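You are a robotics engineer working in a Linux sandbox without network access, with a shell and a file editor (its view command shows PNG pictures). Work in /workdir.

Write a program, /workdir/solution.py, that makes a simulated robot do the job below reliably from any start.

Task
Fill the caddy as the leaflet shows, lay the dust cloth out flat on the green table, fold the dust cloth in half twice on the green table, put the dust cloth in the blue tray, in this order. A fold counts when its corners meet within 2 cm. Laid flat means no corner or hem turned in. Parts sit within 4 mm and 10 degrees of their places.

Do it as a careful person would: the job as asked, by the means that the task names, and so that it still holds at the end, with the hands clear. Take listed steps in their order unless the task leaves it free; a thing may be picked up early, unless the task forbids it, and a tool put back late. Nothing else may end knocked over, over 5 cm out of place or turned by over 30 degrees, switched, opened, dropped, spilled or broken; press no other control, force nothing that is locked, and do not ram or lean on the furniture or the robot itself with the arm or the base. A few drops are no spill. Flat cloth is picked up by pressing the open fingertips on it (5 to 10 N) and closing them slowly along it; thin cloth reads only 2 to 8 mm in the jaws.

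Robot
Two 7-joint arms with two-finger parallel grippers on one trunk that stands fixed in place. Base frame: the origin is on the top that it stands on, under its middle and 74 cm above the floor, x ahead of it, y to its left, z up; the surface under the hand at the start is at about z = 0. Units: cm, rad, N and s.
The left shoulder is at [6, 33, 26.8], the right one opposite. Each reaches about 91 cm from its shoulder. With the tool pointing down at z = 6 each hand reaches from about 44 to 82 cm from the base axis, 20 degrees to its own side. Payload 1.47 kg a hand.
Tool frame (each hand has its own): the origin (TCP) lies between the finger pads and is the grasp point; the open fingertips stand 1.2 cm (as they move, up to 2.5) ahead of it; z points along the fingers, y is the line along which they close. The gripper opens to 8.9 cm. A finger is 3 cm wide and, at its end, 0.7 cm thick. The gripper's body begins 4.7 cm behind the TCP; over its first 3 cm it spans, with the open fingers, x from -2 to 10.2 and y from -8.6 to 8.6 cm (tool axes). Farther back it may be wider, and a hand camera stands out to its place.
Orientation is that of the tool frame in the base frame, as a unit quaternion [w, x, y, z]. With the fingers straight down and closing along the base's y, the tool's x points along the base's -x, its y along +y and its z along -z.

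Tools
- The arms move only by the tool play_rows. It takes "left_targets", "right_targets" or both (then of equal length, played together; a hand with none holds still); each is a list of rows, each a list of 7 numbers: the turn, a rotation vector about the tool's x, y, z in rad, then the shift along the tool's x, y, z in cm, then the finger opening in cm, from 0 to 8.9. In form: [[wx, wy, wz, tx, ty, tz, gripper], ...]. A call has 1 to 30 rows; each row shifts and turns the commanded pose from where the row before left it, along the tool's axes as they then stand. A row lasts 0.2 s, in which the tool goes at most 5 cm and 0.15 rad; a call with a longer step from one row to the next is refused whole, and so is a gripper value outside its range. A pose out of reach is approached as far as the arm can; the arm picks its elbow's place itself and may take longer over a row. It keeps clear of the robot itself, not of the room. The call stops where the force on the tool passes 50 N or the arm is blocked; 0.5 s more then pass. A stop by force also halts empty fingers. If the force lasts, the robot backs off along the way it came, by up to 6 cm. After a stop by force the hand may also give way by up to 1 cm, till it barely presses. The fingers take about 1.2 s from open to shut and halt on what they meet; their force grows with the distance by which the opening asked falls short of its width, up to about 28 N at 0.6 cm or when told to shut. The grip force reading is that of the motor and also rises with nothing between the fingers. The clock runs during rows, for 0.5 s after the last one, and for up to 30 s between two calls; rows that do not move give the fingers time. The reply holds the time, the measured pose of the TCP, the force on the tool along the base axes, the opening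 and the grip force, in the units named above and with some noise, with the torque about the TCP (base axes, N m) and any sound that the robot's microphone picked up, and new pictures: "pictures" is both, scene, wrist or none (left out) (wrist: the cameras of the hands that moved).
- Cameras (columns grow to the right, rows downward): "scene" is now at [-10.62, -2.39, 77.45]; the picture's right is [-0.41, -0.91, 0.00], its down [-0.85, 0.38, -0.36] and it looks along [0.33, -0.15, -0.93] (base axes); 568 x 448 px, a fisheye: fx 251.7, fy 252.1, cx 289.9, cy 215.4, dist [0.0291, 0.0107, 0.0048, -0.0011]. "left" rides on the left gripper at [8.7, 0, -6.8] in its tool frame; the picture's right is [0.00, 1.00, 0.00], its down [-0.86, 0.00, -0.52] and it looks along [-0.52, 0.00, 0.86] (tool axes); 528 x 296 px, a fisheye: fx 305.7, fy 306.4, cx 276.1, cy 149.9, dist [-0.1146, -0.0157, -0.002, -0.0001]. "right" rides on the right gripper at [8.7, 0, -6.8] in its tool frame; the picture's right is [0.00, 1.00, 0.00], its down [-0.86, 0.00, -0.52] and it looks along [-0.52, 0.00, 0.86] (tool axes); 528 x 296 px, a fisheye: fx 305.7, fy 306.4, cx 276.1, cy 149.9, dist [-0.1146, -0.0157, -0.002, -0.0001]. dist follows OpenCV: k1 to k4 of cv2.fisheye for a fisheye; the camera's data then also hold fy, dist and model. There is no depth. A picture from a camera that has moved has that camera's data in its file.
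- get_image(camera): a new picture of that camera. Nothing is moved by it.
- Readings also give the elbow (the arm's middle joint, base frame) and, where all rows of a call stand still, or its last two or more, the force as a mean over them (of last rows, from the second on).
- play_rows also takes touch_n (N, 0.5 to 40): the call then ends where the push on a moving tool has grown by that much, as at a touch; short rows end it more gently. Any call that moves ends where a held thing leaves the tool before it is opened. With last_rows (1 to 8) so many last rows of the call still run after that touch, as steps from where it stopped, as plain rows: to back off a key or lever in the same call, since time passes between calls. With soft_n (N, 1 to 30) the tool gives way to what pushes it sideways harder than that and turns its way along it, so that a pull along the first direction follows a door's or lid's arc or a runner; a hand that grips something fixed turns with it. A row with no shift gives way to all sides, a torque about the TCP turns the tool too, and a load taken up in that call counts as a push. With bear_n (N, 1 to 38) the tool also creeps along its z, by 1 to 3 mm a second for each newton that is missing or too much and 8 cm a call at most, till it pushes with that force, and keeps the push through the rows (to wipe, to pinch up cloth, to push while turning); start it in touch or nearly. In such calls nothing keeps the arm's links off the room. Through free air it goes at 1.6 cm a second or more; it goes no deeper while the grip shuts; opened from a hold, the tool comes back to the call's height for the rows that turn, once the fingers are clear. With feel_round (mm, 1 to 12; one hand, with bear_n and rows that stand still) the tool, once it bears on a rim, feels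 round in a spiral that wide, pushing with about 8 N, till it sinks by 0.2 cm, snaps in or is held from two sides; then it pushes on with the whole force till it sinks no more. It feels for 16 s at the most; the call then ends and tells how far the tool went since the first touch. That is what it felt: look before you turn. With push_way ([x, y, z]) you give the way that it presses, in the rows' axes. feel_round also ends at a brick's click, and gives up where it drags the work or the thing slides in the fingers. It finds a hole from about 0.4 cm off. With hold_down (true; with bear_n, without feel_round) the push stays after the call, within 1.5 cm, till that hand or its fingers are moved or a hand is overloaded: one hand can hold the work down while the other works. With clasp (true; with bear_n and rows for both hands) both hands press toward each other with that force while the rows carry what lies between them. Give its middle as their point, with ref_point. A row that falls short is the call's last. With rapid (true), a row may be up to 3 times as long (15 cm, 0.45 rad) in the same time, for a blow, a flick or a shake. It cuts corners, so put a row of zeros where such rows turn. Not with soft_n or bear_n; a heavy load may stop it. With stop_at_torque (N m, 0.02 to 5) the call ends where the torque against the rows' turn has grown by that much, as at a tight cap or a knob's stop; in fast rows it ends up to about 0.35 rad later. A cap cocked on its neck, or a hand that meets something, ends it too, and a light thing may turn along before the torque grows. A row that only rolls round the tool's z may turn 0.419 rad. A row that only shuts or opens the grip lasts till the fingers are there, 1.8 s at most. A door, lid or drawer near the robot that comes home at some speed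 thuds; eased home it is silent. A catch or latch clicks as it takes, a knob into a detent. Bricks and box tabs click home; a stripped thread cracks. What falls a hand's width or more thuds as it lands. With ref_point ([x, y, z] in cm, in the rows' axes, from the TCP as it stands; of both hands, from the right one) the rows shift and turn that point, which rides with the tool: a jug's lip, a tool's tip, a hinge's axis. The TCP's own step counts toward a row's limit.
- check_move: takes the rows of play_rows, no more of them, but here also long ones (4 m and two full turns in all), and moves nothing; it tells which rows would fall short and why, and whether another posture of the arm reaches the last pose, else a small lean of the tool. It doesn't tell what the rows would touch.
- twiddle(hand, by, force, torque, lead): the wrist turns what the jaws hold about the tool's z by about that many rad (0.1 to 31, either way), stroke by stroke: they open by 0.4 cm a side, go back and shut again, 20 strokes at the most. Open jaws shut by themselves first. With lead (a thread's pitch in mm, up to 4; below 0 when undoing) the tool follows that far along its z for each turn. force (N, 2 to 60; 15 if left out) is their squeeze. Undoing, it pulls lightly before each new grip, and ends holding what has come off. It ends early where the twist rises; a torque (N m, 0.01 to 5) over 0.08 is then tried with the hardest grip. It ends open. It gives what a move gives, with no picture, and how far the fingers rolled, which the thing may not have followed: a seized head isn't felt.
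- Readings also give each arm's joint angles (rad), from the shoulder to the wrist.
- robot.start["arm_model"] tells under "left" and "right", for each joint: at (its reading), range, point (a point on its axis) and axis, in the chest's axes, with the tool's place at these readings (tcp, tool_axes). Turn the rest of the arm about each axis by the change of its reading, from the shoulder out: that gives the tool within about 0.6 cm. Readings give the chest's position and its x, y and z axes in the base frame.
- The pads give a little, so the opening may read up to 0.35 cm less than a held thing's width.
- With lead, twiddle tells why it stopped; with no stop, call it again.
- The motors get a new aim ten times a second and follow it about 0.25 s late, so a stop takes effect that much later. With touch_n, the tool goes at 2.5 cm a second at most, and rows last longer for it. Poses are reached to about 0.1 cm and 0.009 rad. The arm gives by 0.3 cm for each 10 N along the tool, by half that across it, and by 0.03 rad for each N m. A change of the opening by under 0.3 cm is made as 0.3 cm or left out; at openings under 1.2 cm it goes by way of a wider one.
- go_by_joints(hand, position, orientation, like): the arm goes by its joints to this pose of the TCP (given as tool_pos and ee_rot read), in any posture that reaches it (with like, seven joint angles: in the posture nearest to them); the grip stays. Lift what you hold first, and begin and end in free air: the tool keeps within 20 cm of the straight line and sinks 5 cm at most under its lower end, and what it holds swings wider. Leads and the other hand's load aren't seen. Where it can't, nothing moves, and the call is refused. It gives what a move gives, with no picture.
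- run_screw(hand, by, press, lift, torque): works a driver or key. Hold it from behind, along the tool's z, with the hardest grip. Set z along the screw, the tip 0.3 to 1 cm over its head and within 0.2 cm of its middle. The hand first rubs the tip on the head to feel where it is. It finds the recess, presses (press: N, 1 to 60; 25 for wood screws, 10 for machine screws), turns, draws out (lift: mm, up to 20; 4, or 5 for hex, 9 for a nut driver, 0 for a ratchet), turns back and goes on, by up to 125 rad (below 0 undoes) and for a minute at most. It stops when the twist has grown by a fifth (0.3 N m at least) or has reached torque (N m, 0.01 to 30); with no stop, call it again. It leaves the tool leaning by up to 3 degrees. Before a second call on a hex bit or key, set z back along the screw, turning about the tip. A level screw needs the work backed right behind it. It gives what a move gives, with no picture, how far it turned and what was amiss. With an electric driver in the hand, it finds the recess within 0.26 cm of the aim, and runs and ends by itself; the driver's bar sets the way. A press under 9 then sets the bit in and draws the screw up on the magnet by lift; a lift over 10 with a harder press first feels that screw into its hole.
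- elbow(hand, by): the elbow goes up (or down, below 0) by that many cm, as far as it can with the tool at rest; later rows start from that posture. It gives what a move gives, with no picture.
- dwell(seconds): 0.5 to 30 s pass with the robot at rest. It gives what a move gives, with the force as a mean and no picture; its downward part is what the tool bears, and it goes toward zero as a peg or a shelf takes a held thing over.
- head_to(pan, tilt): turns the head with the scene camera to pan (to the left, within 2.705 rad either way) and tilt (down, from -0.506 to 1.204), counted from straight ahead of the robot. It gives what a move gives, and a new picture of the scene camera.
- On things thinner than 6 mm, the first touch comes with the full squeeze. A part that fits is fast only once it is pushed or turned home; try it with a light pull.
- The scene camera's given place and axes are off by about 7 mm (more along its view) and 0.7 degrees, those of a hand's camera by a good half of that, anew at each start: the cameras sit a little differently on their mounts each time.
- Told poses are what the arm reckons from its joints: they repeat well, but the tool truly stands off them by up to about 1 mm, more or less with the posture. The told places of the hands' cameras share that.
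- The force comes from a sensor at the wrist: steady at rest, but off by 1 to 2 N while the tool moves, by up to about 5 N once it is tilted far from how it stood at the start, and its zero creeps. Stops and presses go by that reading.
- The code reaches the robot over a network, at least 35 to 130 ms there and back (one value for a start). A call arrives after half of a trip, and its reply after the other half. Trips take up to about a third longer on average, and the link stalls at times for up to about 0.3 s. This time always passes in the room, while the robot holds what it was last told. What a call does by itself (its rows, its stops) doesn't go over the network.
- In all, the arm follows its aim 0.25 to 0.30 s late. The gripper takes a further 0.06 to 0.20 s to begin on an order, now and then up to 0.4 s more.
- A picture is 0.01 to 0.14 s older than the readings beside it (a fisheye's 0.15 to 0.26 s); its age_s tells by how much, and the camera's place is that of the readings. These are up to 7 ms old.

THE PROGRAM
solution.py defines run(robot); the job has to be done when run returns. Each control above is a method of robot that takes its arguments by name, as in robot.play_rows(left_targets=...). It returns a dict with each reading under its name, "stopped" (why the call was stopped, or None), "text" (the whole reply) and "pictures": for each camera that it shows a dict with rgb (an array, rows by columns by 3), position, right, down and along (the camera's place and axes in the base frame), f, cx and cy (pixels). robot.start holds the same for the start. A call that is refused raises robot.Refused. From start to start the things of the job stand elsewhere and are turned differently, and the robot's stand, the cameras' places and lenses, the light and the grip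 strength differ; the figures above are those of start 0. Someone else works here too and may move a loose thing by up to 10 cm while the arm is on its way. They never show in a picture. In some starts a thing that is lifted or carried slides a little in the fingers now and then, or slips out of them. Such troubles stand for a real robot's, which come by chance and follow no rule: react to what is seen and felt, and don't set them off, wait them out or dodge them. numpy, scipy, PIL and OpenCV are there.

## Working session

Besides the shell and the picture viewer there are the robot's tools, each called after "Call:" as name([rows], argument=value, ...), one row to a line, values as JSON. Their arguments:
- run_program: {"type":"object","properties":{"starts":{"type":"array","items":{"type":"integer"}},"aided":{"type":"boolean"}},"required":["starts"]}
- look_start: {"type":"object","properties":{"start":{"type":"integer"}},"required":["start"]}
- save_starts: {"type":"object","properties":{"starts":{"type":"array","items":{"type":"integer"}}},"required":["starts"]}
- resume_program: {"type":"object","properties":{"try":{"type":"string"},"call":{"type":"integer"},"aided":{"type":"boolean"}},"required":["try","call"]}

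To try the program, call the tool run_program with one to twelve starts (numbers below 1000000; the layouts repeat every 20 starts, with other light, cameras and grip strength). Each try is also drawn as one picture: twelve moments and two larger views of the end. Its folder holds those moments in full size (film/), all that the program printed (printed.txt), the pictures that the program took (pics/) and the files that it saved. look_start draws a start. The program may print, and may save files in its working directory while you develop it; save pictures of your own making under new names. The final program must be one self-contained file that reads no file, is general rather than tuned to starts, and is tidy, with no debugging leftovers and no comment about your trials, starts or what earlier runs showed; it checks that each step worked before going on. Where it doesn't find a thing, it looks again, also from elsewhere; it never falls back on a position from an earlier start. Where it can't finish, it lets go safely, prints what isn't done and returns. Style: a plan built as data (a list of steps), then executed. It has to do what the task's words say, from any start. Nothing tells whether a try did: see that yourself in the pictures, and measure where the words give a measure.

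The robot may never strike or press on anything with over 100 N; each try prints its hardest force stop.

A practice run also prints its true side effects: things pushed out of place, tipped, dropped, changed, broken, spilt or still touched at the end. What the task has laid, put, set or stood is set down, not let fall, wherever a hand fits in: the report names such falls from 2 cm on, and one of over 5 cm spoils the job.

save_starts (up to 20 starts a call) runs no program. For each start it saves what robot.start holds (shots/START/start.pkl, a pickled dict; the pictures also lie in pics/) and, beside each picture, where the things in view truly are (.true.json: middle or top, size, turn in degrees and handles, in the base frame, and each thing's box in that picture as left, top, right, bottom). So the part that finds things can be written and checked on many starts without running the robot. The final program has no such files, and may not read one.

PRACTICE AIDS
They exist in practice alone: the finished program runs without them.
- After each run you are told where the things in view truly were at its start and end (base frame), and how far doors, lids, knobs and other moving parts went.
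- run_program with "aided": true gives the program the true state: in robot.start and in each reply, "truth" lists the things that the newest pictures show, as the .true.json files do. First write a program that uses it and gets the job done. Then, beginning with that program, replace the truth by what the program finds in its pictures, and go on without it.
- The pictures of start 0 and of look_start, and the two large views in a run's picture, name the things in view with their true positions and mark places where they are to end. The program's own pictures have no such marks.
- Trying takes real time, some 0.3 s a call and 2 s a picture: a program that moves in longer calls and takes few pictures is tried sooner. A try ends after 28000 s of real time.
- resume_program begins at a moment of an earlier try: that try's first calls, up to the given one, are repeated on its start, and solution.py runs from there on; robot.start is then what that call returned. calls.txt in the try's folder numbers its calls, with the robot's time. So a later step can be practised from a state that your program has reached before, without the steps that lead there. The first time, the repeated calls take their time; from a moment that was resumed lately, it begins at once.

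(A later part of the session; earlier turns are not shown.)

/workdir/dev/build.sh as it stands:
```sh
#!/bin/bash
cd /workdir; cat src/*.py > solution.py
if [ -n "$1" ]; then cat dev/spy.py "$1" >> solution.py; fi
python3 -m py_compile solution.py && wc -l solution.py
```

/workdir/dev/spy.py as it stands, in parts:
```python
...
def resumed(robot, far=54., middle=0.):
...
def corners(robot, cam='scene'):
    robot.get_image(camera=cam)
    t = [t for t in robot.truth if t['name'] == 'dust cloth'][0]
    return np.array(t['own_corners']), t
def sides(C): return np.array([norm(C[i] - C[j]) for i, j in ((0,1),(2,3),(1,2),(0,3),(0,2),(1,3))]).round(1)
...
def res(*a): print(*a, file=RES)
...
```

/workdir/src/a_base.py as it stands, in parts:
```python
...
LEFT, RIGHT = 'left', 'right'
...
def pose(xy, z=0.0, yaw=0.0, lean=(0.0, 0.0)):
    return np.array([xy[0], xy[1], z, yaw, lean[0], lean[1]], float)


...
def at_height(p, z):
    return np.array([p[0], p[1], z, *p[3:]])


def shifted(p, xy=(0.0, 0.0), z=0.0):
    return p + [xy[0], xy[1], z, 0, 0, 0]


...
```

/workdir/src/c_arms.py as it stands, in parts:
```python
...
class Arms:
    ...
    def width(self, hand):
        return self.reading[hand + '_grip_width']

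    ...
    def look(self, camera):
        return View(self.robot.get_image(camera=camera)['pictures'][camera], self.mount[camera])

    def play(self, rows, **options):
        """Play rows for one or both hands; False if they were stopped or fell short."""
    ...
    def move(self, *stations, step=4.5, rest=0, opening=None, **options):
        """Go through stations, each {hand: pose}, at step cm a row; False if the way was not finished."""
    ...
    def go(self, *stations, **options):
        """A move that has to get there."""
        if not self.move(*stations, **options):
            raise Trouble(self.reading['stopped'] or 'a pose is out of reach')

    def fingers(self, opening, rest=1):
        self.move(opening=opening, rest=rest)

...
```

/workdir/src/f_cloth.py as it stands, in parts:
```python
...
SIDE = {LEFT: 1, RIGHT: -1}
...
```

```bash
cd /workdir && cat src/b_parts.py src/d_caddy.py
```

```text
# ---------------------------------------------------------------- the caddy and its parts

CADDY_HALF, CADDY_TOP = np.array([10.02, 6.24]), 2.5
WELLS = {'yellow pot': (6.21, 2.78), 'blue pot': (0.0, 2.78), 'green pot': (-6.21, 2.78)}
BRUSH_HOLE, PEG = (6.22, -3.32), (-5.48, -3.35)
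WELL_RADIUS, HOLE_RADIUS, PEG_RADIUS, PEG_TOP = 2.32, 0.81, 1.1, 5.4
POT_HEIGHT, LID_RADIUS, DOT_RADIUS = 6.0, 2.27, 1.38
TAPE_HEIGHT, TAPE_RADIUS, CORE_RADIUS = 2.4, 2.55, 1.43
BRUSH_FOOT, BRUSH_LENGTH, HANDLE_LENGTH, HANDLE_RADIUS, FERRULE_RADIUS = 0.6, 12.5, 7.43, 0.66, 0.8
LEAFLET_HALF, LEAFLET_HEIGHT, LEAFLET_SLOPE, LEAFLET_DEPTH = 21.0, 26.5, 0.45, 19.3
FLAT_ON_TABLE = (5, 5, 0, 0, 0, 0)


def caddy_shape(camera):
    edges = [circle_edge((*well, CADDY_TOP), WELL_RADIUS, +1) for well in WELLS.values()]
    edges.append(circle_edge((*BRUSH_HOLE, CADDY_TOP), HOLE_RADIUS, +1, 16))
    return edges + box_edges(camera, CADDY_HALF, CADDY_TOP)


def pot_shape(camera):
    lid = UP * POT_HEIGHT
    return [circle_edge(lid, DOT_RADIUS, +1), circle_edge(lid, LID_RADIUS, -1, facing=-camera)]


def tape_shape(camera):
    top = UP * TAPE_HEIGHT
    return [circle_edge(top, CORE_RADIUS, +1), circle_edge(top, TAPE_RADIUS, -1)]


def brush_shape(camera):
    side = np.append(unit(heading(camera) + 90), 0)
    edges = [line_edge(way * HANDLE_RADIUS + UP * 2.8, way * HANDLE_RADIUS + UP * 6.0, -way, 6) for way in (side, -side)]
    points, tangents, _ = circle_edge(UP * HANDLE_LENGTH, FERRULE_RADIUS, +1, 60, facing=camera, arc=40)
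    return edges + [(points, tangents, np.tile(-UP, (len(points), 1)))]


def held_brush_shape(camera):
    points, tangents, _ = circle_edge((0, 0, 0), HANDLE_RADIUS, +1, 36, facing=camera, arc=50)
    return brush_shape(camera) + [(points, tangents, np.tile(UP, (len(points), 1)))]


def caddy_pattern(u, v):
    outside = np.maximum(np.abs(u) - CADDY_HALF[0], np.abs(v) - CADDY_HALF[1])
    pattern = np.where(outside < 0, 1.0, np.where(outside < 2, 0.0, np.nan))
    for well in WELLS.values():
        pattern[np.hypot(u - well[0], v - well[1]) < WELL_RADIUS] = 0.35
    pattern[np.hypot(u - BRUSH_HOLE[0], v - BRUSH_HOLE[1]) < HOLE_RADIUS] = 0.1
    return pattern


def ring_pattern(inner, outer, middle):
    def pattern(u, v):
        r = np.hypot(u, v)
        return np.select([r < inner, r < outer, r < outer + 0.9], [middle, 1.0, 0.15], np.nan)
    return pattern


def leaflet_pattern(u, v):
    """The foot of the leaflet's face lies along u, and the face leans back toward +v."""
    outside = np.maximum(np.abs(u) - LEAFLET_HALF, -v)
    return np.where((outside < 2.5) & (v < 2.5), (outside < 0) * 1.0, np.nan)


def best_place(views, grid, z, channel, pattern, radius, yaws=(0,)):
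    """The pose at which one of the views looks most like a pattern at a height, and how much."""
    found = []
    for view in views:
        likeness, yaw = match(channel(view.colours(grid.points(z))), grid, pattern, radius, yaws)
        cell = peak(likeness)
        found.append((likeness[cell], pose(grid.xy[cell], 0, yaw[cell])))
    return max(found, key=lambda f: f[0])


def find_leaflet(views):
    """Pose of the middle of the leaflet's front foot, or None."""
    def paper(rgb):
        return np.clip(redness(rgb), -40, 0) + np.minimum(whiteness(rgb), 150) / 4
    likeness, where = best_place(views, Grid(2, 40, -112, -25, 0.5), 0, paper, leaflet_pattern, 24, range(60, 121, 3))
    return where if likeness > 0.55 else None


def find_caddy(views, grid, yaws=range(0, 360, 6)):
    likeness, where = best_place(views, grid, CADDY_TOP, warmth, caddy_pattern, 14.5, yaws)
    return where if likeness > 0.6 else None


def lid_name(view, where):
    """Which pot it is, by the colour of its dot against its white lid."""
    dot, ring = (np.nanmedian(view.colours(to_base(where, circle_edge(UP * POT_HEIGHT, r, 1)[0])[None])[0], 0)
                 for r in (0.7, 1.8))
    red, _, blue = np.log((dot + 5) / (ring + 5))
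    return 'yellow pot' if red - blue > 0.3 else 'blue pot' if blue - red > 0.35 else 'green pot'


def find_pot(views, grid, name, foot=0.0):
    found = []
    for view in views:
        likeness, _ = match(whiteness(view.colours(grid.points(foot + POT_HEIGHT))), grid,
                            ring_pattern(DOT_RADIUS, LID_RADIUS, 0.25), 3.3)
        while likeness.max() > 0.55:
            rough = pose(grid.xy[peak(likeness)], foot)
            likeness[norm(grid.xy - rough[:2]) < 3.5] = 0
            where, (share,), _ = fit_shape([view], pot_shape, whiteness, rough, FLAT_ON_TABLE, (0.5, 0.3))
            if share > 0.6 and lid_name(view, where) == name:
                found.append((share, where))
    return max(found, key=lambda f: f[0])[1] if found else None


def find_tape(views, grid, foot=0.0):
    found = []
    for view in views:
        likeness, rough = best_place([view], grid, foot + TAPE_HEIGHT, blueness,
                                     ring_pattern(CORE_RADIUS, TAPE_RADIUS, 0.0), 3.6)
        if likeness > 0.55:
            where, (share,), _ = fit_shape([view], tape_shape, blueness, at_height(rough, foot), FLAT_ON_TABLE, (0.5, 0.3))
            found.append((share, where))
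    share, where = max(found, key=lambda f: f[0], default=(0, None))
    return where if share > 0.6 else None


def find_brush(views, grid, foot=BRUSH_FOOT):
    """The brush stands where a plumb line runs through red from end to end of its handle."""
    def red_along(view, heights):
        colours = [redness(view.colours(grid.points(foot + z))) for z in heights]
        return np.mean(np.clip((np.nan_to_num(colours) - 35) / 25, 0, 1), 0)

    score = sum(red_along(view, np.linspace(2.2, 6.2, 9)) - 0.5 * red_along(view, (-0.3, 7.6, 8.3)) for view in views)
    score *= grid.possible
    if score.max() < 0.5:
        return None
    rough = pose(grid.xy[peak(score)], foot)
    where, shares, _ = fit_shape(views, brush_shape, deep_redness, rough, FLAT_ON_TABLE, (0.6, 0.4, 0.3))
    return where if max(shares) > 0.55 else None


# ---------------------------------------------------------------- filling the caddy

class Part:
    """What is known of a part.  Its pose is that of the middle of its foot."""

    def __init__(self, seat, seat_z, rim_z, table_z, height, radius, width, grip_z, shape, channel, find):
        self.seat, self.seat_z, self.rim_z, self.table_z = seat, seat_z, rim_z, table_z
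        self.height, self.radius, self.width, self.grip_z = height, radius, width, grip_z
        self.shape, self.channel, self.find = shape, channel, find


def pot(name):
    return Part(WELLS[name], 0.6, CADDY_TOP, 0.0, POT_HEIGHT, LID_RADIUS, 4.5, 5.8, pot_shape, whiteness,
                lambda views, grid, foot: find_pot(views, grid, name, foot))


PARTS = {name: pot(name) for name in WELLS}
PARTS['tape roll'] = Part(PEG, 2.55, PEG_TOP, 0.0, TAPE_HEIGHT, TAPE_RADIUS, 5.0, 2.9, tape_shape, blueness, find_tape)
PARTS['brush'] = Part(BRUSH_HOLE, 0.6, CADDY_TOP, BRUSH_FOOT, BRUSH_LENGTH, 1.1, 1.8, 8.5, held_brush_shape, deep_redness,
                      find_brush)
LOOKOUTS = [pose((28, -78), 42, 150, unit(-30) * 25), pose((30, -55), 42, 180, (25, 0)),
            pose((30, -36), 40, 180, (20, 0)), pose((38, -66), 36, 180, (10, 0)), pose((28, -84), 36, 120, (0, -10))]
TRAVEL_Z = 23.0


class Caddy:
    """The right hand's work at the caddy."""

    def __init__(self, arms):
        self.arms = arms
        self.leaflet = self.where = None
        self.parts = {}
        self.seated = set()

    def grid(self, near=None, cell=0.3):
        """Where to search: round a place or the whole side of the table, but not on the leaflet's drawings."""
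        grid = Grid(2, 60, -104, -8, cell) if near is None else Grid.around(near, 16 + 20 * cell, cell)
        if self.leaflet is not None:
            grid.possible = gap_to_leaflet(grid.points(0), self.leaflet) > 1.5
        return grid

    def seat(self, name):
        part = PARTS[name]
        return pose(to_base(self.where, (*part.seat, 0)), part.seat_z)

    def note_caddy(self, view):
        """Bring the caddy's pose up to date from a view; False if it isn't seen."""
        for rough in (lambda: self.where, lambda: find_caddy([view], self.grid(self.where, 0.5))):
            guess = rough()
            if guess is not None:
                where, (share,), _ = fit_shape([view], caddy_shape, lightness, guess, (5, 5, 0, 20, 0, 0))
                if share > 0.25:
                    self.where = where
                    self.parts.update({name: self.seat(name) for name in self.seated})
                    return True
        return False

    def note_parts(self, views, names):
        """Bring the poses of parts on the table up to date; gives the names of those seen."""
        found = {name: PARTS[name].find(views, self.grid(self.parts.get(name)), PARTS[name].table_z) for name in names}
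        found = {name: where for name, where in found.items() if where is not None}
        self.parts.update(found)
        return set(found)

    def survey(self, names):
        """Look over the table from one place after another till the caddy and these parts are found."""
        views = []
        self.where = None
        for name in names:
            self.parts.pop(name, None)
        self.arms.rise(RIGHT, 40)
        for lookout in LOOKOUTS:
            self.arms.go({RIGHT: lookout}, rest=1)
            views.append(self.arms.look(RIGHT))
            if len(views) < 2:
                continue
            self.leaflet = find_leaflet(views)
            self.where = find_caddy(views, self.grid(cell=0.5))
            self.note_parts(views, [name for name in names if name not in self.parts])
            if self.where is not None and self.leaflet is not None and set(names) <= set(self.parts):
                return views
        if self.where is None:
            raise Trouble('the caddy was not found')
        return views

    def calibrate(self):
        """See the caddy from three sides, which shows how the camera really sits on the hand."""
        for _ in range(3):
            views = self.survey(list(PARTS))[:2]
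            close = []
            for turn in (-75, 0, 75):
                station = pose(self.where[:2] + (3, 0), TRAVEL_Z, 180 + turn)
                self.arms.go({RIGHT: station}, rest=1)
                close.append(self.arms.look(RIGHT))
            where, shares, mount = fit_shape(close + views, caddy_shape, lightness, self.where, (5, 5, 0, 20, 0, 0),
                                             (1.3, 0.8, 0.5, 0.3, 0.3), np.zeros(6))
            if min(shares[:3]) > 0.5:
                self.where, self.arms.mount[RIGHT] = where, mount
                return
        raise Trouble('the caddy could not be measured')

    def room(self, points, but=None):
        """The least gap between some points and the things on the table."""
        gaps = [gap_to_post(points, SHOULDER[RIGHT], 8.0, 60), gap_to_box(points, self.where, CADDY_HALF, CADDY_TOP - 1.2),
                gap_to_post(points, to_base(self.where, (*PEG, 0)), PEG_RADIUS, PEG_TOP) + (9 if but == 'tape roll' else 0)]
        if self.leaflet is not None:
            gaps.append(gap_to_leaflet(points, self.leaflet) - 0.5)
        for name, where in self.parts.items():
            if name != but:
                gaps.append(gap_to_post(points, where, PARTS[name].radius, where[2] + PARTS[name].height))
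        if but != 'brush' and 'brush' in self.parts and 'brush' not in self.seated:
            gaps.append(gap_to_post(points, self.parts['brush'], 2.9, 2.5))
        return min(gap.min() for gap in gaps)

    def roomiest(self, name, stations, opening):
        """Of some hand poses, the one with enough room, little pitch and a short turn of the wrist."""
        outline = hand_outline(opening)
        yaw = self.arms.pose(RIGHT)[3]

        def merit(p):
            room = min(self.room(to_base(shifted(p, z=lift), outline), name) for lift in (0, 2, 4))
            return min(room, 2.0) - norm(p[4:]) / 15 - abs(p[3] - yaw) / 400 - abs(p[3] - 180 - azimuth(RIGHT, p)) / 400

        stations = [p for p in stations if wrist_in_reach(RIGHT, p)]
        if not stations:
            raise Trouble(f'the {name} is out of reach')
        return max(stations, key=merit)

    def grasp_pose(self, name):
        part, where = PARTS[name], self.parts[name]
        return self.roomiest(name, [easy_pose(RIGHT, where, where[2] + part.grip_z, pitch, turn)
                                    for turn in range(-160, 161, 10) for pitch in (0, -12, 12, -22)], part.width + 1.6)

    def pick(self, name):
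        """Take a part up; gives its pose at the moment of gripping."""
        part, arms = PARTS[name], self.arms
        loose = [other for other in PARTS if other not in self.seated]
        for _ in range(5):
            if name not in self.parts:
                self.survey(loose)
            if name not in self.parts:
                raise Trouble(f'the {name} was not found')
            grasp = self.grasp_pose(name)
            hover = at_height(grasp, self.parts[name][2] + part.height + 4.5)
            if name == 'brush':
                hover = shifted(hover, unit(grasp[3]) * -3)
            hover[2] = max(hover[2], 11)
            arms.go({RIGHT: at_height(arms.pose(RIGHT), TRAVEL_Z - 5)}, {RIGHT: at_height(hover, TRAVEL_Z - 5)}, {RIGHT: hover},
                    opening={RIGHT: part.width + 1.6}, rest=1)
            before = self.parts[name]
            view = arms.look(RIGHT)
            self.note_caddy(view)
            if name not in self.note_parts([view], loose):
                del self.parts[name]
                continue
            if norm((self.parts[name] - before)[:2]) > 1.0:
                continue
            grasp[:2] = self.parts[name][:2]
            arms.go({RIGHT: at_height(grasp, hover[2] - 1)})
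            if arms.move({RIGHT: grasp}, step=0.5, touch_n=6):
                arms.fingers({RIGHT: 0})
                if abs(arms.width(RIGHT) - part.width) < 0.6:
                    return self.parts.pop(name)
                arms.fingers({RIGHT: part.width + 1.6})
            arms.rise(RIGHT, hover[2])
        raise Trouble(f'the {name} could not be gripped')

    def see_in_hand(self, name, view, expected):
        """The held part's pose as the hand's camera shows it, or None.  It slides and swings about the grip."""
        part = PARTS[name]
        pivot = UP * min(part.grip_z, part.height)

        def shape(camera):
            return [(points - pivot, *rest) for points, *rest in part.shape(camera + pivot)]

        guess = np.concatenate([to_base(expected, pivot), expected[3:]])
        fits = [fit_shape([view], shape, part.channel, shifted(guess, z=-sunk), (0.04, 0.04, 1, 0, 1, 1), (0.7, 0.4, 0.3))
                for sunk in (0, 0.8, 1.6)]
        where, (share,), _ = max(fits, key=lambda fit: round(fit[1][0], 1))
        return np.concatenate([to_base(where, -pivot), where[3:]]) if share > 0.5 else None

    def carry_height(self, name, start, goal, held):
        """The lowest height at which the hand and the part it holds pass over everything between two poses."""
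        part = PARTS[name]
        foot = np.vstack([circle_edge((0, 0, 0), part.radius, 1, 12)[0]])
        outline = np.vstack([hand_outline(part.width), to_local(start, to_base(held, foot))])
        z = start[2] - held[2] + max(part.rim_z, 3.7) + 1.0
        while z < TRAVEL_Z + 2 and min(self.room(to_base(at_height(p, z), outline)) for p in np.linspace(start, goal, 30)) < 1.2:
            z += 1.0
        return z

    def bring_over_seat(self, name, held):
        """Carry the held part to above its seat; gives its pose there."""
        part, arms = PARTS[name], self.arms
        for _ in range(4):
            here, seat = arms.pose(RIGHT), self.seat(name)
            goal = self.roomiest(name, [carried(here, held, pose(seat, part.seat_z, held[3] + turn))
                                        for turn in range(-360, 361, 10)], part.width + 1.0)
            z = self.carry_height(name, here, goal, held)
            arms.go({RIGHT: at_height(here, z)}, step=2)
            arms.go({RIGHT: at_height(goal, z)}, step=3, rest=1)
            held = carried(held, here, arms.pose(RIGHT))
            view = arms.look(RIGHT)
            seen = self.see_in_hand(name, view, held)
            if seen is None and abs(arms.width(RIGHT) - part.width) > 0.6:
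                raise Trouble(f'the {name} is not in the fingers')
            held = held if seen is None else seen
            if not self.note_caddy(view):
                here = arms.pose(RIGHT)
                arms.go({RIGHT: at_height(here, 30)}, rest=1)
                held = carried(held, here, arms.pose(RIGHT))
                self.note_caddy(arms.look(RIGHT))
            elif norm((self.seat(name) - seat)[:2]) < 1.0:
                return held
        raise Trouble('the caddy is not where it was')

    def let_in(self, name, held):
        """Let the held part down into its seat, feeling for it if need be; False if it stays on the rim."""
        part, arms = PARTS[name], self.arms
        goal = carried(arms.pose(RIGHT), held, pose(self.seat(name), part.seat_z, held[3]))
        rim = shifted(goal, z=part.rim_z - part.seat_z + 0.6)
        arms.go({RIGHT: at_height(rim, arms.pose(RIGHT)[2])}, {RIGHT: rim}, step=1.5, rest=1)
        arms.go({RIGHT: rim})
        arms.move({RIGHT: goal}, step=0.2, touch_n=4)
        if arms.pose(RIGHT)[2] > goal[2] + 0.5:
            down = (tool_axes(arms.pose(RIGHT)).T @ -UP).tolist()
            arms.move(opening={RIGHT: 0}, rest=2, bear_n=7, feel_round=4, push_way=down)
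        return arms.pose(RIGHT)[2] < goal[2] + 0.5

    def place(self, name, held):
        part, arms = PARTS[name], self.arms
        for _ in range(4):
            held = self.bring_over_seat(name, held)
            over = arms.pose(RIGHT)
            if self.let_in(name, held):
                arms.fingers({RIGHT: part.width + 1.0})
                arms.rise(RIGHT, part.seat_z + part.height + 4, step=2)
                return
            held = carried(held, over, arms.pose(RIGHT))
        raise Trouble(f'the {name} does not go into its place')

    def is_seated(self, name):
        part, arms = PARTS[name], self.arms
        for z, back in ((18, 3), (20, 6)):
            arms.rise(RIGHT, 18)
            here = arms.pose(RIGHT)
            arms.go({RIGHT: pose(self.seat(name)[:2] - unit(here[3]) * back, z, here[3], here[4:])}, rest=1)
            view = arms.look(RIGHT)
            self.note_caddy(view)
            where = part.find([view], Grid.around(self.seat(name), 6, 0.2), part.seat_z)
            if where is not None and norm((where - self.seat(name))[:2]) < 0.4:
                return True
        return False

    def stow(self, name):
        """Put a part in its place, and start over if it slips on the way."""
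        for _ in range(3):
            try:
                self.place(name, self.pick(name))
            except Trouble:
                if self.arms.width(RIGHT) > 1 and self.arms.opening[RIGHT] == 0:
                    raise
                self.arms.rise(RIGHT, 18)
            if self.is_seated(name):
                self.seated.add(name)
                self.parts[name] = self.seat(name)
                return
        raise Trouble(f'the {name} does not sit in its place')
```

```bash
cd /workdir; cat dev/tail_a.py dev/tail_b.py dev/tail_c.py dev/tail_d.py dev/tail_f.py dev/top.py dev/lib.py
```

```text
trace(Cloth, 'trail', 'stretch', 'pinch_tip')
def run(robot):
    robot = Spy(robot); arms = Arms(robot); tray = Tray(arms); c = Cloth(arms, tray)
    try:
        arms.rise(RIGHT, 40); arms.go({RIGHT: pose((30, -55), 42, 180, (25, 0))}, {RIGHT: ASIDE[RIGHT]})
        tray.make_room(); log('tray', tray.home, tray.where, tray.far_edge, tray.left_edge, arms.mount[LEFT])
        c.middle = min(0, tray.where[1] - 12 - 23.5)
        arms.go(ASIDE)
        outline = c.overview(); mid = outline.mean(0)
        arms.go({RIGHT: pose(np.maximum(mid, (30, -99)), 26, 180, (12, 0))}, rest=1)
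        outline = c.close_view(RIGHT, mid, 22); tips = tips_of(outline); log(tips[:4]); truth(robot, 'heap', RIGHT)
        tips = [t for t in tips if norm(t[1] - SHOULDER[RIGHT]) > 17]
        hand = RIGHT
        if not c.pinch_tip(hand, tips[0][1], tips[0][2]): raise Trouble('first pinch')
        for k in range(2):
            tip, out = c.trail(hand); truth(robot, 'trail')
            other = OTHER[hand]
            if not c.pinch_tip(other, tip, out, later=SIDE[other] * 90): raise Trouble('tip pinch')
            span = c.stretch(30, 30, 90, 24); truth(robot, 'stretch')
            if span > 44: break
            arms.go({other: shifted(arms.pose(other), (0, -SIDE[other] * 8))})
            c.let_go(hand); arms.go({hand: ASIDE[hand]}); hand = other
        both = lambda x, z, s: {h: c.facing(h, (x, c.middle + SIDE[h] * s / 2), z, SIDE[h] * 90) for h in SIDE}
        arms.go(both(22, 30, span - 1), both(19, 27, span - 1), step=2, rest=3)
        arms.go(both(tray.far_edge - 6, 7, span - 1), step=2, rest=2); truth(robot, 'laid')
        print('ok')
    except Trouble as e: print('TROUBLE', e); truth(robot, 'trouble')
trace(Cloth, 'stretch', 'pinch_tip')
def run(robot):
    robot, arms, tray, c = resumed(robot)
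    c.middle = round((arms.pose(LEFT)[1] + arms.pose(RIGHT)[1]) / 2)
    try:
        tips = [t for t in tips_of(c.overview()) if t[1][0] < 36]; log(tips)
        _, tip, out = tips[0]
        hand = LEFT if tip[1] > c.middle else RIGHT; other = OTHER[hand]
        c.let_go(hand)
        c.pinch_tip(hand, tip, out, later=SIDE[hand] * 135); truth(robot, 'tip')
        span = c.stretch(40, 35, 135, 28); truth(robot, 'stretch')
        both = lambda x, z, s, o, lean=(0, 0): {h: c.facing(h, (x, c.middle + SIDE[h] * s / 2), z, SIDE[h] * o, lean) for h in SIDE}
        arms.go(both(60, 35, span - 1, 135), both(60, 12, span - 1, 135), step=3, rest=2); truth(robot, 'over')
        arms.go(both(50, 8, span - 1, 135), both(26, 5, span - 1, 135), both(22, 3.0, span - 1, 135, (-8, 0)), step=2, rest=1); truth(robot, 'laid')
        c.let_go(LEFT, RIGHT); arms.go({h: at_height(arms.pose(h), 25) for h in SIDE}, ASIDE); truth(robot, 'free')
        tips = [t for t in tips_of(c.overview()) if t[1][0] > 40]; log(tips)
        tips = sorted(tips[:2], key=lambda t: -t[1][1])
        for h, t in zip((LEFT, RIGHT), tips): c.pinch_tip(h, t[1], t[2])
        span = c.stretch(40, 35, 45, 34); truth(robot, 'stretch')
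        arms.go(both(15, 34, span - 1, 45, (-15, 0)), step=3, rest=4)
        arms.go(both(29, 28, span - 1, 45), both(48, 5, span - 1, 45), both(51, 3, span - 1, 45), step=2, rest=1); truth(robot, 'laid')
        c.let_go(LEFT, RIGHT); arms.go({h: at_height(arms.pose(h), 25) for h in SIDE}, ASIDE); truth(robot, 'free')
        print('ok')
    except Trouble as e: print('TROUBLE', e); truth(robot, 'trouble')
trace(Cloth, 'stretch', 'pinch_tip')
def run(robot):
    robot, arms, tray, c = resumed(robot)
    try:
        tray.where = pose((33, 37), 0, 90); tray.locate(); tray.slide(pose((33, 42), 0, 90)); arms.go(ASIDE)
        both = lambda x, z, s, o, lean=(0, 0): {h: c.facing(h, (x, c.middle + SIDE[h] * s / 2), z, SIDE[h] * o, lean) for h in SIDE}
        truth(robot, 'before')
        tips = [t for t in tips_of(c.overview()) if t[1][0] > 40]; log(tips)
        tips = sorted(tips[:2], key=lambda t: -t[1][1])
        for h, t in zip((LEFT, RIGHT), tips):
            if not c.pinch_tip(h, t[1], t[2]): raise Trouble('pinch')
        truth(robot, 'pinched')
        span = c.stretch(40, 35, 45, 36); truth(robot, 'stretch')
        arms.go(both(17, 35, span - 1, 45, (-15, 0)), step=3, rest=4); truth(robot, 'hang')
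        arms.go(both(19, 31, span - 1, 45, (-10, 0)), both(28, 24, span - 1, 45), step=2); truth(robot, 'mid')
        arms.go(both(46, 6, span - 1, 45), both(50, 3, span - 1, 45), step=2, rest=1); truth(robot, 'laid')
        c.let_go(LEFT, RIGHT); arms.go({h: at_height(arms.pose(h), 25) for h in SIDE}, ASIDE); truth(robot, 'free')
        print('ok')
    except Trouble as e: print('TROUBLE', e); truth(robot, 'trouble')
def corners(robot):
    robot.get_image(camera='scene')
    return np.array([t for t in robot.truth if t['name'] == 'dust cloth'][0]['own_corners'])
def run(robot):
    robot, arms, tray, c = resumed(robot)
    R = open('res.txt', 'w', buffering=1)
    try:
        tray.where = pose((33, 37), 0, 90); tray.locate(); tray.slide(pose((33, 42), 0, 90)); arms.go(ASIDE)
        k = 0
        for inset, opening, press in ((2.6,4,7),(3.3,4,7),(4,4,7),(2.6,3,7),(3.3,5,7),(4,6,7),(2,4,7),(3.3,4,5)):
            for hand, i in ((RIGHT, 0), (LEFT, 2), (RIGHT, 1)):
                C = corners(robot)
                a, b = {0: (1, 1), 1: (0, 2), 2: (1, 1)}[i]
                out = {0: heading(C[0] - C[1]) + 45, 1: heading(C[1] - C[0]) - 45, 2: 62}[i]
                low = c.pinch_pose(hand, C[i, :2] - unit(out) * inset, out, 3.2)
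                arms.go({hand: at_height(low, 12)}, {hand: at_height(low, 5)}, opening={hand: opening})
                arms.move({hand: low}, step=0.5, touch_n=6)
                t0 = arms.reading['t']; c.squeeze([hand], press); w0 = arms.width(hand); t1 = arms.reading['t']
                D = corners(robot); p = arms.pose(hand)
                ok = arms.move({hand: shifted(low, unit(out) * 0, 5)}, step=2); w1 = arms.width(hand)
                E = corners(robot); q = arms.pose(hand)
                arms.move({hand: shifted(low, unit(out) * 0, 0)}, step=2)
                c.let_go(hand, z=12)
                F = corners(robot)
                loc = lambda v: np.array([v[:2] @ unit(out), v[:2] @ unit(out + 90), v[2]]).round(1)
                print(inset, opening, press, 'c', i, 'dt %.1f' % (t1 - t0), 'w', w0, w1, ok, 'tip', loc(D[i] - p[:3]), 'lifted', loc(E[i] - q[:3]), 'after', loc(F[i] - C[i]), 'opp', loc((F - C)[(i + 2) % 4]), file=R)
        print('ok')
    except Trouble as e: print('TROUBLE', e); truth(robot, 'trouble')
def run(robot):
    robot, arms, tray, c = resumed(robot)
    arms.go({LEFT: pose((32, 15), 14, 150)}, opening={LEFT: 5.6})
    here = arms.pose(LEFT); first = True
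    for yaw, way, pitch in ((90,0,0),(90,90,15),(90,90,25),(135,0,0),(180,0,0),(180,180,15),(225,0,0),(225,145,12),(45,0,0),(145,145,20)):
        line = []
        for y in (22, 19, 16):
            best = None
            for x in range(27, 9, -2):
                p = pose((x, y), 2.7, yaw, unit(way) * pitch)
                r = robot.r.check_move(left_targets=arms.rows(LEFT, here, at_height(p, 10), 1) + arms.rows(LEFT, at_height(p, 10), p, 1))
                if first: res(r['text']); first = False
                if 'short' in r['text'].split('\n')[0] and 'no row' not in r['text'].lower(): res('     ', x, y, r['text'][:150].replace('\n', ' ')) if y == 22 else 0; break
                best = x
            line.append(best)
        res(yaw, way, pitch, line)
# top.py out x0 x1 y0 y1 cell files... : top-down maps (x up, y left)
exec(open('/workdir/dev/lib.py').read())
out=sys.argv[1]; x0,x1,y0,y1,cell=map(float,sys.argv[2:7]); ims=[]
for f in sys.argv[7:]:
    g=Grid(x0,x1,y0,y1,cell); im=np.nan_to_num(load_view(f).colours(g.points(0.2)))[::-1,::-1].clip(0,255).astype(np.uint8).copy()
    cv2.putText(im,f.split('/')[-1][:-4]+' '+f.split('/')[-3][:11],(3,12),0,.42,(255,255,0),1); ims.append(im)
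n=max(1,1560//ims[0].shape[1])
while len(ims)%n and len(ims)>n: ims.append(ims[0]*0)
save(out,np.vstack([np.hstack(ims[i:i+n]) for i in range(0,len(ims),n)]))
import glob, json, pickle, time, sys
for f in sorted(glob.glob('/workdir/src/*.py')): exec(compile(open(f).read(), f, 'exec'))
np.set_printoptions(precision=2, suppress=True, linewidth=160)
def load_pic(png):
    d = json.load(open(png[:-4] + '.json')); d['rgb'] = cv2.imread(png)[..., ::-1].copy(); return d
def load_view(png, mount=np.zeros(6)): return View(load_pic(png), mount)
def save(name, im): cv2.imwrite('/workdir/my/' + name, np.nan_to_num(im).clip(0, 255).astype(np.uint8)[..., ::-1] if im.ndim == 3 else np.nan_to_num(im).clip(0,255).astype(np.uint8))
```

View /workdir/start0/pics/000_scene.png

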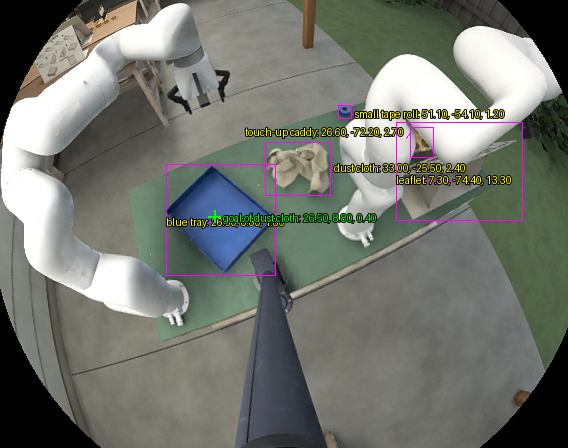

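```bash
cd /workdir && cat runs/025_start3/res.txt | cut -c1-250; sed -n 125,134p runs/025_start3/calls.txt | cut -c1-200; grep -n "" runs/025_start3/log.txt | sed -e 's/ e\[[-0-9,]*\]//g' | cut -c1-200 | sed -n 8,20p; cat runs/028_start3/res.txt runs/029_start3/res.txt | cut -c1-250
```

```text
flat n 1 [31.1 30.9 44.4 44.7 54.6 54. ] [[20.4, -21.0, 0.1], [51.5, -21.2, 0.1], [52.4, 23.2, 0.1], [21.5, 23.7, 1.3]] 1.0 1.3
[0.24, 0.24]
pinched n 5 [26.5 26.1 44.7 44.9 52.2 51.7] [[22.8, -21.1, 0.1], [49.3, -21.4, 0.1], [50.3, 23.3, 0.1], [24.2, 23.8, 1.3]] 0.87 2.0
hang n 7 [ 0.9  1.5 44.3 44.9 44.8 44.4] [[24.0, -21.4, 2.4], [24.7, -20.9, 2.5], [24.9, 23.4, 2.2], [23.5, 23.5, 2.6]] 0.12 17.8
laid n 9 [ 0.5  1.4 45.  44.9 44.9 45. ] [[32.5, -21.3, 0.5], [32.7, -21.4, 0.1], [32.6, 23.6, 0.1], [32.9, 23.6, 1.5]] 0.5 2.4
opened n 13 [ 0.5  1.4 45.  44.9 44.9 45. ] [[32.5, -21.3, 0.5], [32.7, -21.4, 0.1], [32.6, 23.6, 0.1], [32.8, 23.6, 1.5]] 0.52 1.5
free n 16 [ 0.5  1.4 45.  44.9 44.9 45. ] [[32.5, -21.3, 0.5], [32.7, -21.4, 0.1], [32.6, 23.6, 0.1], [32.8, 23.6, 1.5]] 0.52 1.5
[0.48]
pinched n 20 [ 0.4  1.4 41.2 41.2 41.2 41.2] [[33.0, -19.4, 0.5], [33.1, -19.4, 0.1], [33.0, 21.8, 0.1], [33.2, 21.8, 1.5]] 0.48 2.6
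hang n 23 [2.5 1.5 1.9 4.1 2.9 3.3] [[32.1, 13.9, 2.5], [34.2, 14.9, 1.6], [33.2, 16.5, 2.0], [33.1, 17.9, 2.4]] 0.07 24.8
laid n 25 [3.1 1.7 0.6 2.8 2.6 1.8] [[31.2, 2.9, 0.1], [33.5, 5.0, 0.1], [32.9, 4.9, 0.1], [32.8, 4.5, 1.7]] 0.26 3.1
opened n 29 [3.2 1.7 0.6 2.8 2.6 1.8] [[31.2, 2.9, 0.1], [33.5, 5.1, 0.1], [32.9, 4.9, 0.1], [32.8, 4.5, 1.7]] 0.26 3.1
125 258.5 s play_rows
126 259.5 s play_rows
127 259.6 s get_image
128 259.8 s get_image
129 264.3 s play_rows
130 264.4 s get_image
131 265.5 s play_rows
132 267.1 s play_rows
133 272.4 s play_rows
134 272.5 s get_image
8:8  t257 l[47.8,21.6,2.8,90.2,-45.2,0.2] F[-1.4,0.1,-1.1] w0.24 r[47.8,-19.1,2.9,270.0,-45.0,0.2] F[0.3,-0.1,0.3] w0.24 
9:9 report>corners PIC scene
10:10 look PIC left
11:11  t258 l[49.8,21.5,4.8,90.0,-45.2,-0.2] F[-1.4,0.2,-1.1] w3.96 r[49.8,-19.2,4.8,270.0,-45.0,0.2] F[0.3,-0.2,-0.4] w3.96 
12:12  t260 l[55.8,21.5,10.9,89.4,-44.5,0.2] F[-1.4,0.0,-1.1] w3.96 r[55.8,-19.2,10.8,270.4,-44.9,-0.7] F[0.3,-0.3,-0.3] w3.96 
13:13 report>corners PIC scene
14:14 look PIC left
15:15  t264 l[29.8,41.8,30.2,195.2,-0.1,0.2] F[-0.5,-0.4,-0.1] w3.96 r[40.0,-4.8,14.1,179.7,-0.1,0.2] F[0.6,0.0,0.2] w5.56 
16:16 report>corners PIC scene
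17:17  t266 r[40.5,1.1,7.9,180.1,-0.2,-0.5] F[0.6,-0.1,0.1] w5.56 
18:18  t267 r[40.3,1.1,3.2,180.1,0.3,0.2] F[0.3,-0.2,0.2] w5.56 
19:19 pinch_rows t272 r[40.5,1.2,2.6,179.7,0.7,0.3] F[0.1,-0.5,6.0] w0.48 
20:20 report>corners PIC scene
opened n 3 [30.8 31.4  0.5  0.5 31.2 31. ] [[20.9, -15.4, 0.6], [51.7, -15.4, 0.3], [52.1, -15.5, 0.1], [20.7, -15.5, 0.1]] 0.52 1.1
[0.68, 0.36]
pinched n 7 [26.5 27.1  0.6  0.5 27.  26.6] [[23.2, -15.6, 0.6], [49.7, -15.4, 0.3], [50.2, -15.6, 0.1], [23.1, -15.7, 0.1]] 0.45 2.7
hang n 9 [4.7 2.1 1.5 2.  3.6 3.6] [[19.9, -16.1, 3.2], [24.5, -15.1, 2.7], [23.2, -15.5, 2.0], [21.1, -15.7, 1.6]] 0.08 17.1
laid n 11 [1.1 0.5 1.6 1.1 1.1 1.7] [[32.0, -16.0, 0.9], [32.8, -16.0, 0.1], [31.3, -15.5, 0.2], [31.1, -16.0, 0.2]] 0.26 2.3
opened n 14 [1.1 0.5 1.7 1.1 1.2 1.7] [[31.9, -15.9, 0.9], [32.7, -15.9, 0.1], [31.1, -15.4, 0.2], [31.0, -15.9, 0.2]] 0.27 2.2
[0.0]
pinched n 21 [0.9 0.5 1.6 1.3 1.4 1.4] [[33.7, -16.1, 0.9], [34.1, -16.0, 0.1], [32.6, -15.5, 0.2], [32.7, -16.0, 0.1]] 0.25 2.0
opened n 3 [30.8 31.4  0.5  0.5 31.2 31. ] [[20.9, -15.4, 0.6], [51.7, -15.4, 0.3], [52.1, -15.5, 0.1], [20.7, -15.5, 0.1]] 0.52 1.1
[0.36, 0.28]
pinched n 7 [26.  27.2  0.9  0.7 26.9 26.3] [[23.4, -14.7, 0.6], [49.4, -15.2, 0.3], [50.3, -15.3, 0.1], [23.1, -15.0, 0.1]] 0.44 2.9
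hang n 9 [3.4 7.7 5.8 9.  8.7 8.8] [[19.9, -14.2, 2.1], [23.3, -14.2, 2.0], [27.7, -10.9, 0.1], [22.0, -5.7, 0.1]] 0.12 17.3
laid n 11 [ 0.3  7.6  4.1 11.1  3.8 11.4] [[31.7, -14.2, 1.3], [31.8, -14.5, 1.2], [30.3, -10.9, 0.1], [25.7, -4.9, 0.1]] 0.28 4.1
opened n 14 [ 0.3  7.6  4.  11.1  3.7 11.4] [[31.7, -14.2, 1.2], [31.8, -14.5, 1.1], [30.3, -10.9, 0.1], [25.7, -4.9, 0.1]] 0.3 4.1
[0.64]
pinched n 21 [ 1.7  7.6  4.1 10.   2.6 11.5] [[31.9, -12.7, 1.4], [32.2, -14.3, 1.7], [30.5, -10.9, 0.1], [26.1, -4.7, 0.1]] 0.27 3.6
hang n 24 [ 7.   7.4  3.8  7.4  6.9 10.4] [[41.8, 21.3, 1.8], [47.1, 16.8, 1.6], [44.0, 15.0, 0.2], [36.7, 16.0, 1.1]] 0.22 12.7
laid n 26 [ 6.5  8.3  2.9 10.3  7.   8.8] [[45.6, 38.5, 0.7], [46.1, 32.6, 3.4], [46.0, 31.5, 0.7], [37.7, 31.9, 0.8]] 0.24 4.8
free n 32 [ 6.3  8.3  2.9 10.5  6.8  8.8] [[46.0, 38.3, 0.7], [46.1, 32.6, 3.4], [46.0, 31.5, 0.7], [37.7, 31.9, 0.8]] 0.27 5.1
```

```bash
cd /workdir && cat > dev/tail_g.py <<'EOF'
def squeeze2(arms, hands, opening, press, n=7, end=0.0, still=3):
    rows = {h: [[0] * 6 + [opening]] * still + [[0] * 6 + [end + (opening - end) * (1 - (i + 1) / n)] for i in range(n)] for h in hands}
    for h in hands: arms.opening[h] = end
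    arms.play(rows, bear_n=press)
    return [arms.width(h) for h in hands]
def run(robot):
    robot, arms, tray, c = resumed(robot)
    for k, (opening, press, off) in enumerate(((7, 7, 0), (5.6, 14, 0), (7, 14, 0), (5.6, 14, 1.1), (8.8, 10, 0), (5.6, 20, 0.5), (5.6, 5, 0), (4.6, 14, 0))):
        C, t = corners(robot)
        hem = C.mean(0)[:2] + (off, 0)
        st = {LEFT: pose(hem + (0, 22.2 - 2.1), 3.2, 270), RIGHT: pose(hem + (0, 1.9), 3.2, 90)}
        arms.go({LEFT: pose((45, 20), 16, 180), RIGHT: pose((28, -12), 16, 180)}, {h: at_height(p, 12) for h, p in st.items()}, {h: at_height(p, 6) for h, p in st.items()}, opening={h: opening for h in SIDE}); arms.go(st, step=1)
        w = squeeze2(arms, SIDE, opening, press)
        D, _ = corners(robot, RIGHT); low = {h: arms.pose(h) for h in SIDE}
        arms.move({h: shifted(p, z=7) for h, p in low.items()}, step=2.5, rest=3)
        w1 = [arms.width(h) for h in SIDE]
        E, _ = corners(robot, RIGHT); arms.look(LEFT)
        res(opening, press, off, 'w', w, w1, 'z', [round(low[h][2], 2) for h in SIDE], sides(C)[:4], sides(D)[:4], sides(E)[:4])
        arms.move({h: at_height(p, 3.0) for h, p in low.items()}, step=2.5)
        arms.fingers({h: 4 for h in SIDE}); arms.move({h: shifted(p, z=10) for h, p in low.items()})
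        C, t = corners(robot); y = C[:, 1].mean() + 9
        ends = {LEFT: pose((C[:, 0].max() - 3.2, y), 3.2, 180), RIGHT: pose((C[:, 0].min() + 3.2, y), 3.2, 180)}
        ends = {LEFT: pose((C[:, 0].max() - 3.2, y), 3.2, 230), RIGHT: pose((C[:, 0].min() + 3.2, y), 3.2, 110)}
        arms.move({LEFT: pose((50, 12), 14, 230), RIGHT: pose((24, -18), 14, 110)}, {h: at_height(p, 8) for h, p in ends.items()}, opening={h: 4 for h in SIDE}); arms.move(ends, step=1)
        gap = (31 - np.ptp(C[:, 0])) / 2 + 0.8
        arms.move({LEFT: shifted(ends[LEFT], (gap, 0)), RIGHT: shifted(ends[RIGHT], (-gap, 0))}, step=0.6, bear_n=3)
        arms.move({h: at_height(arms.pose(h), 14) for h in SIDE})
EOF
dev/build.sh dev/tail_g.py
```

```text
1160 solution.py
```

Call:
resume_program(try="028_start3", call=147, aided=true)

```text
start 3: the program ran to its end; ended at 562 s after 128 calls; force stops 1, the hardest at 50 N; side effects: none; picture: runs/030_start3/film.png
truly, at the start (base frame, cm): touch-up caddy middle [24.1, -62.4, 2.7], turned 83.0 degrees; green paint sample middle [42.5, -78.0, 3.0], turned 52.0 degrees; blue paint sample middle [43.0, -42.0, 3.0], turned -106.0 degrees; yellow paint sample middle [36.9, -57.7, 3.0], turned -135.0 degrees; small tape roll middle [47.8, -59.2, 1.2], turned -169.0 degrees; round sash brush middle [46.0, -53.0, 6.9], turned 90.0 degrees; dust cloth middle [29.3, -24.2, 2.4], its own corners [[40.2, -14.4, 0.5], [27.5, -13.0, 0.1], [23.5, -18.0, 0.1], [27.0, -32.5, 0.5]], 22% lying open; green table top [24.0, -20.0, 0.0], turned 90.0 degrees; blue tray top [23.3, 9.7, 0.4], turned 94.0 degrees; leaflet middle [5.2, -69.0, 13.3], turned 90.0 degrees; blue tray middle [23.3, 9.7, 1.8], turned 94.0 degrees
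truly, at the end (base frame, cm): touch-up caddy middle [24.1, -62.4, 2.7], turned 83.0 degrees; green paint sample middle [42.5, -78.0, 3.0], turned 52.0 degrees; blue paint sample middle [43.0, -42.0, 3.0], turned -106.0 degrees; yellow paint sample middle [36.9, -57.7, 3.0], turned -135.0 degrees; dust cloth middle [42.6, -3.7, 0.8], its own corners [[32.4, -16.4, 0.1], [54.8, -7.2, -5.3], [43.7, -12.5, 0.1], [31.0, -14.4, 0.1]], 38% lying open; green table top [24.0, -20.0, 0.0], turned 90.0 degrees
```

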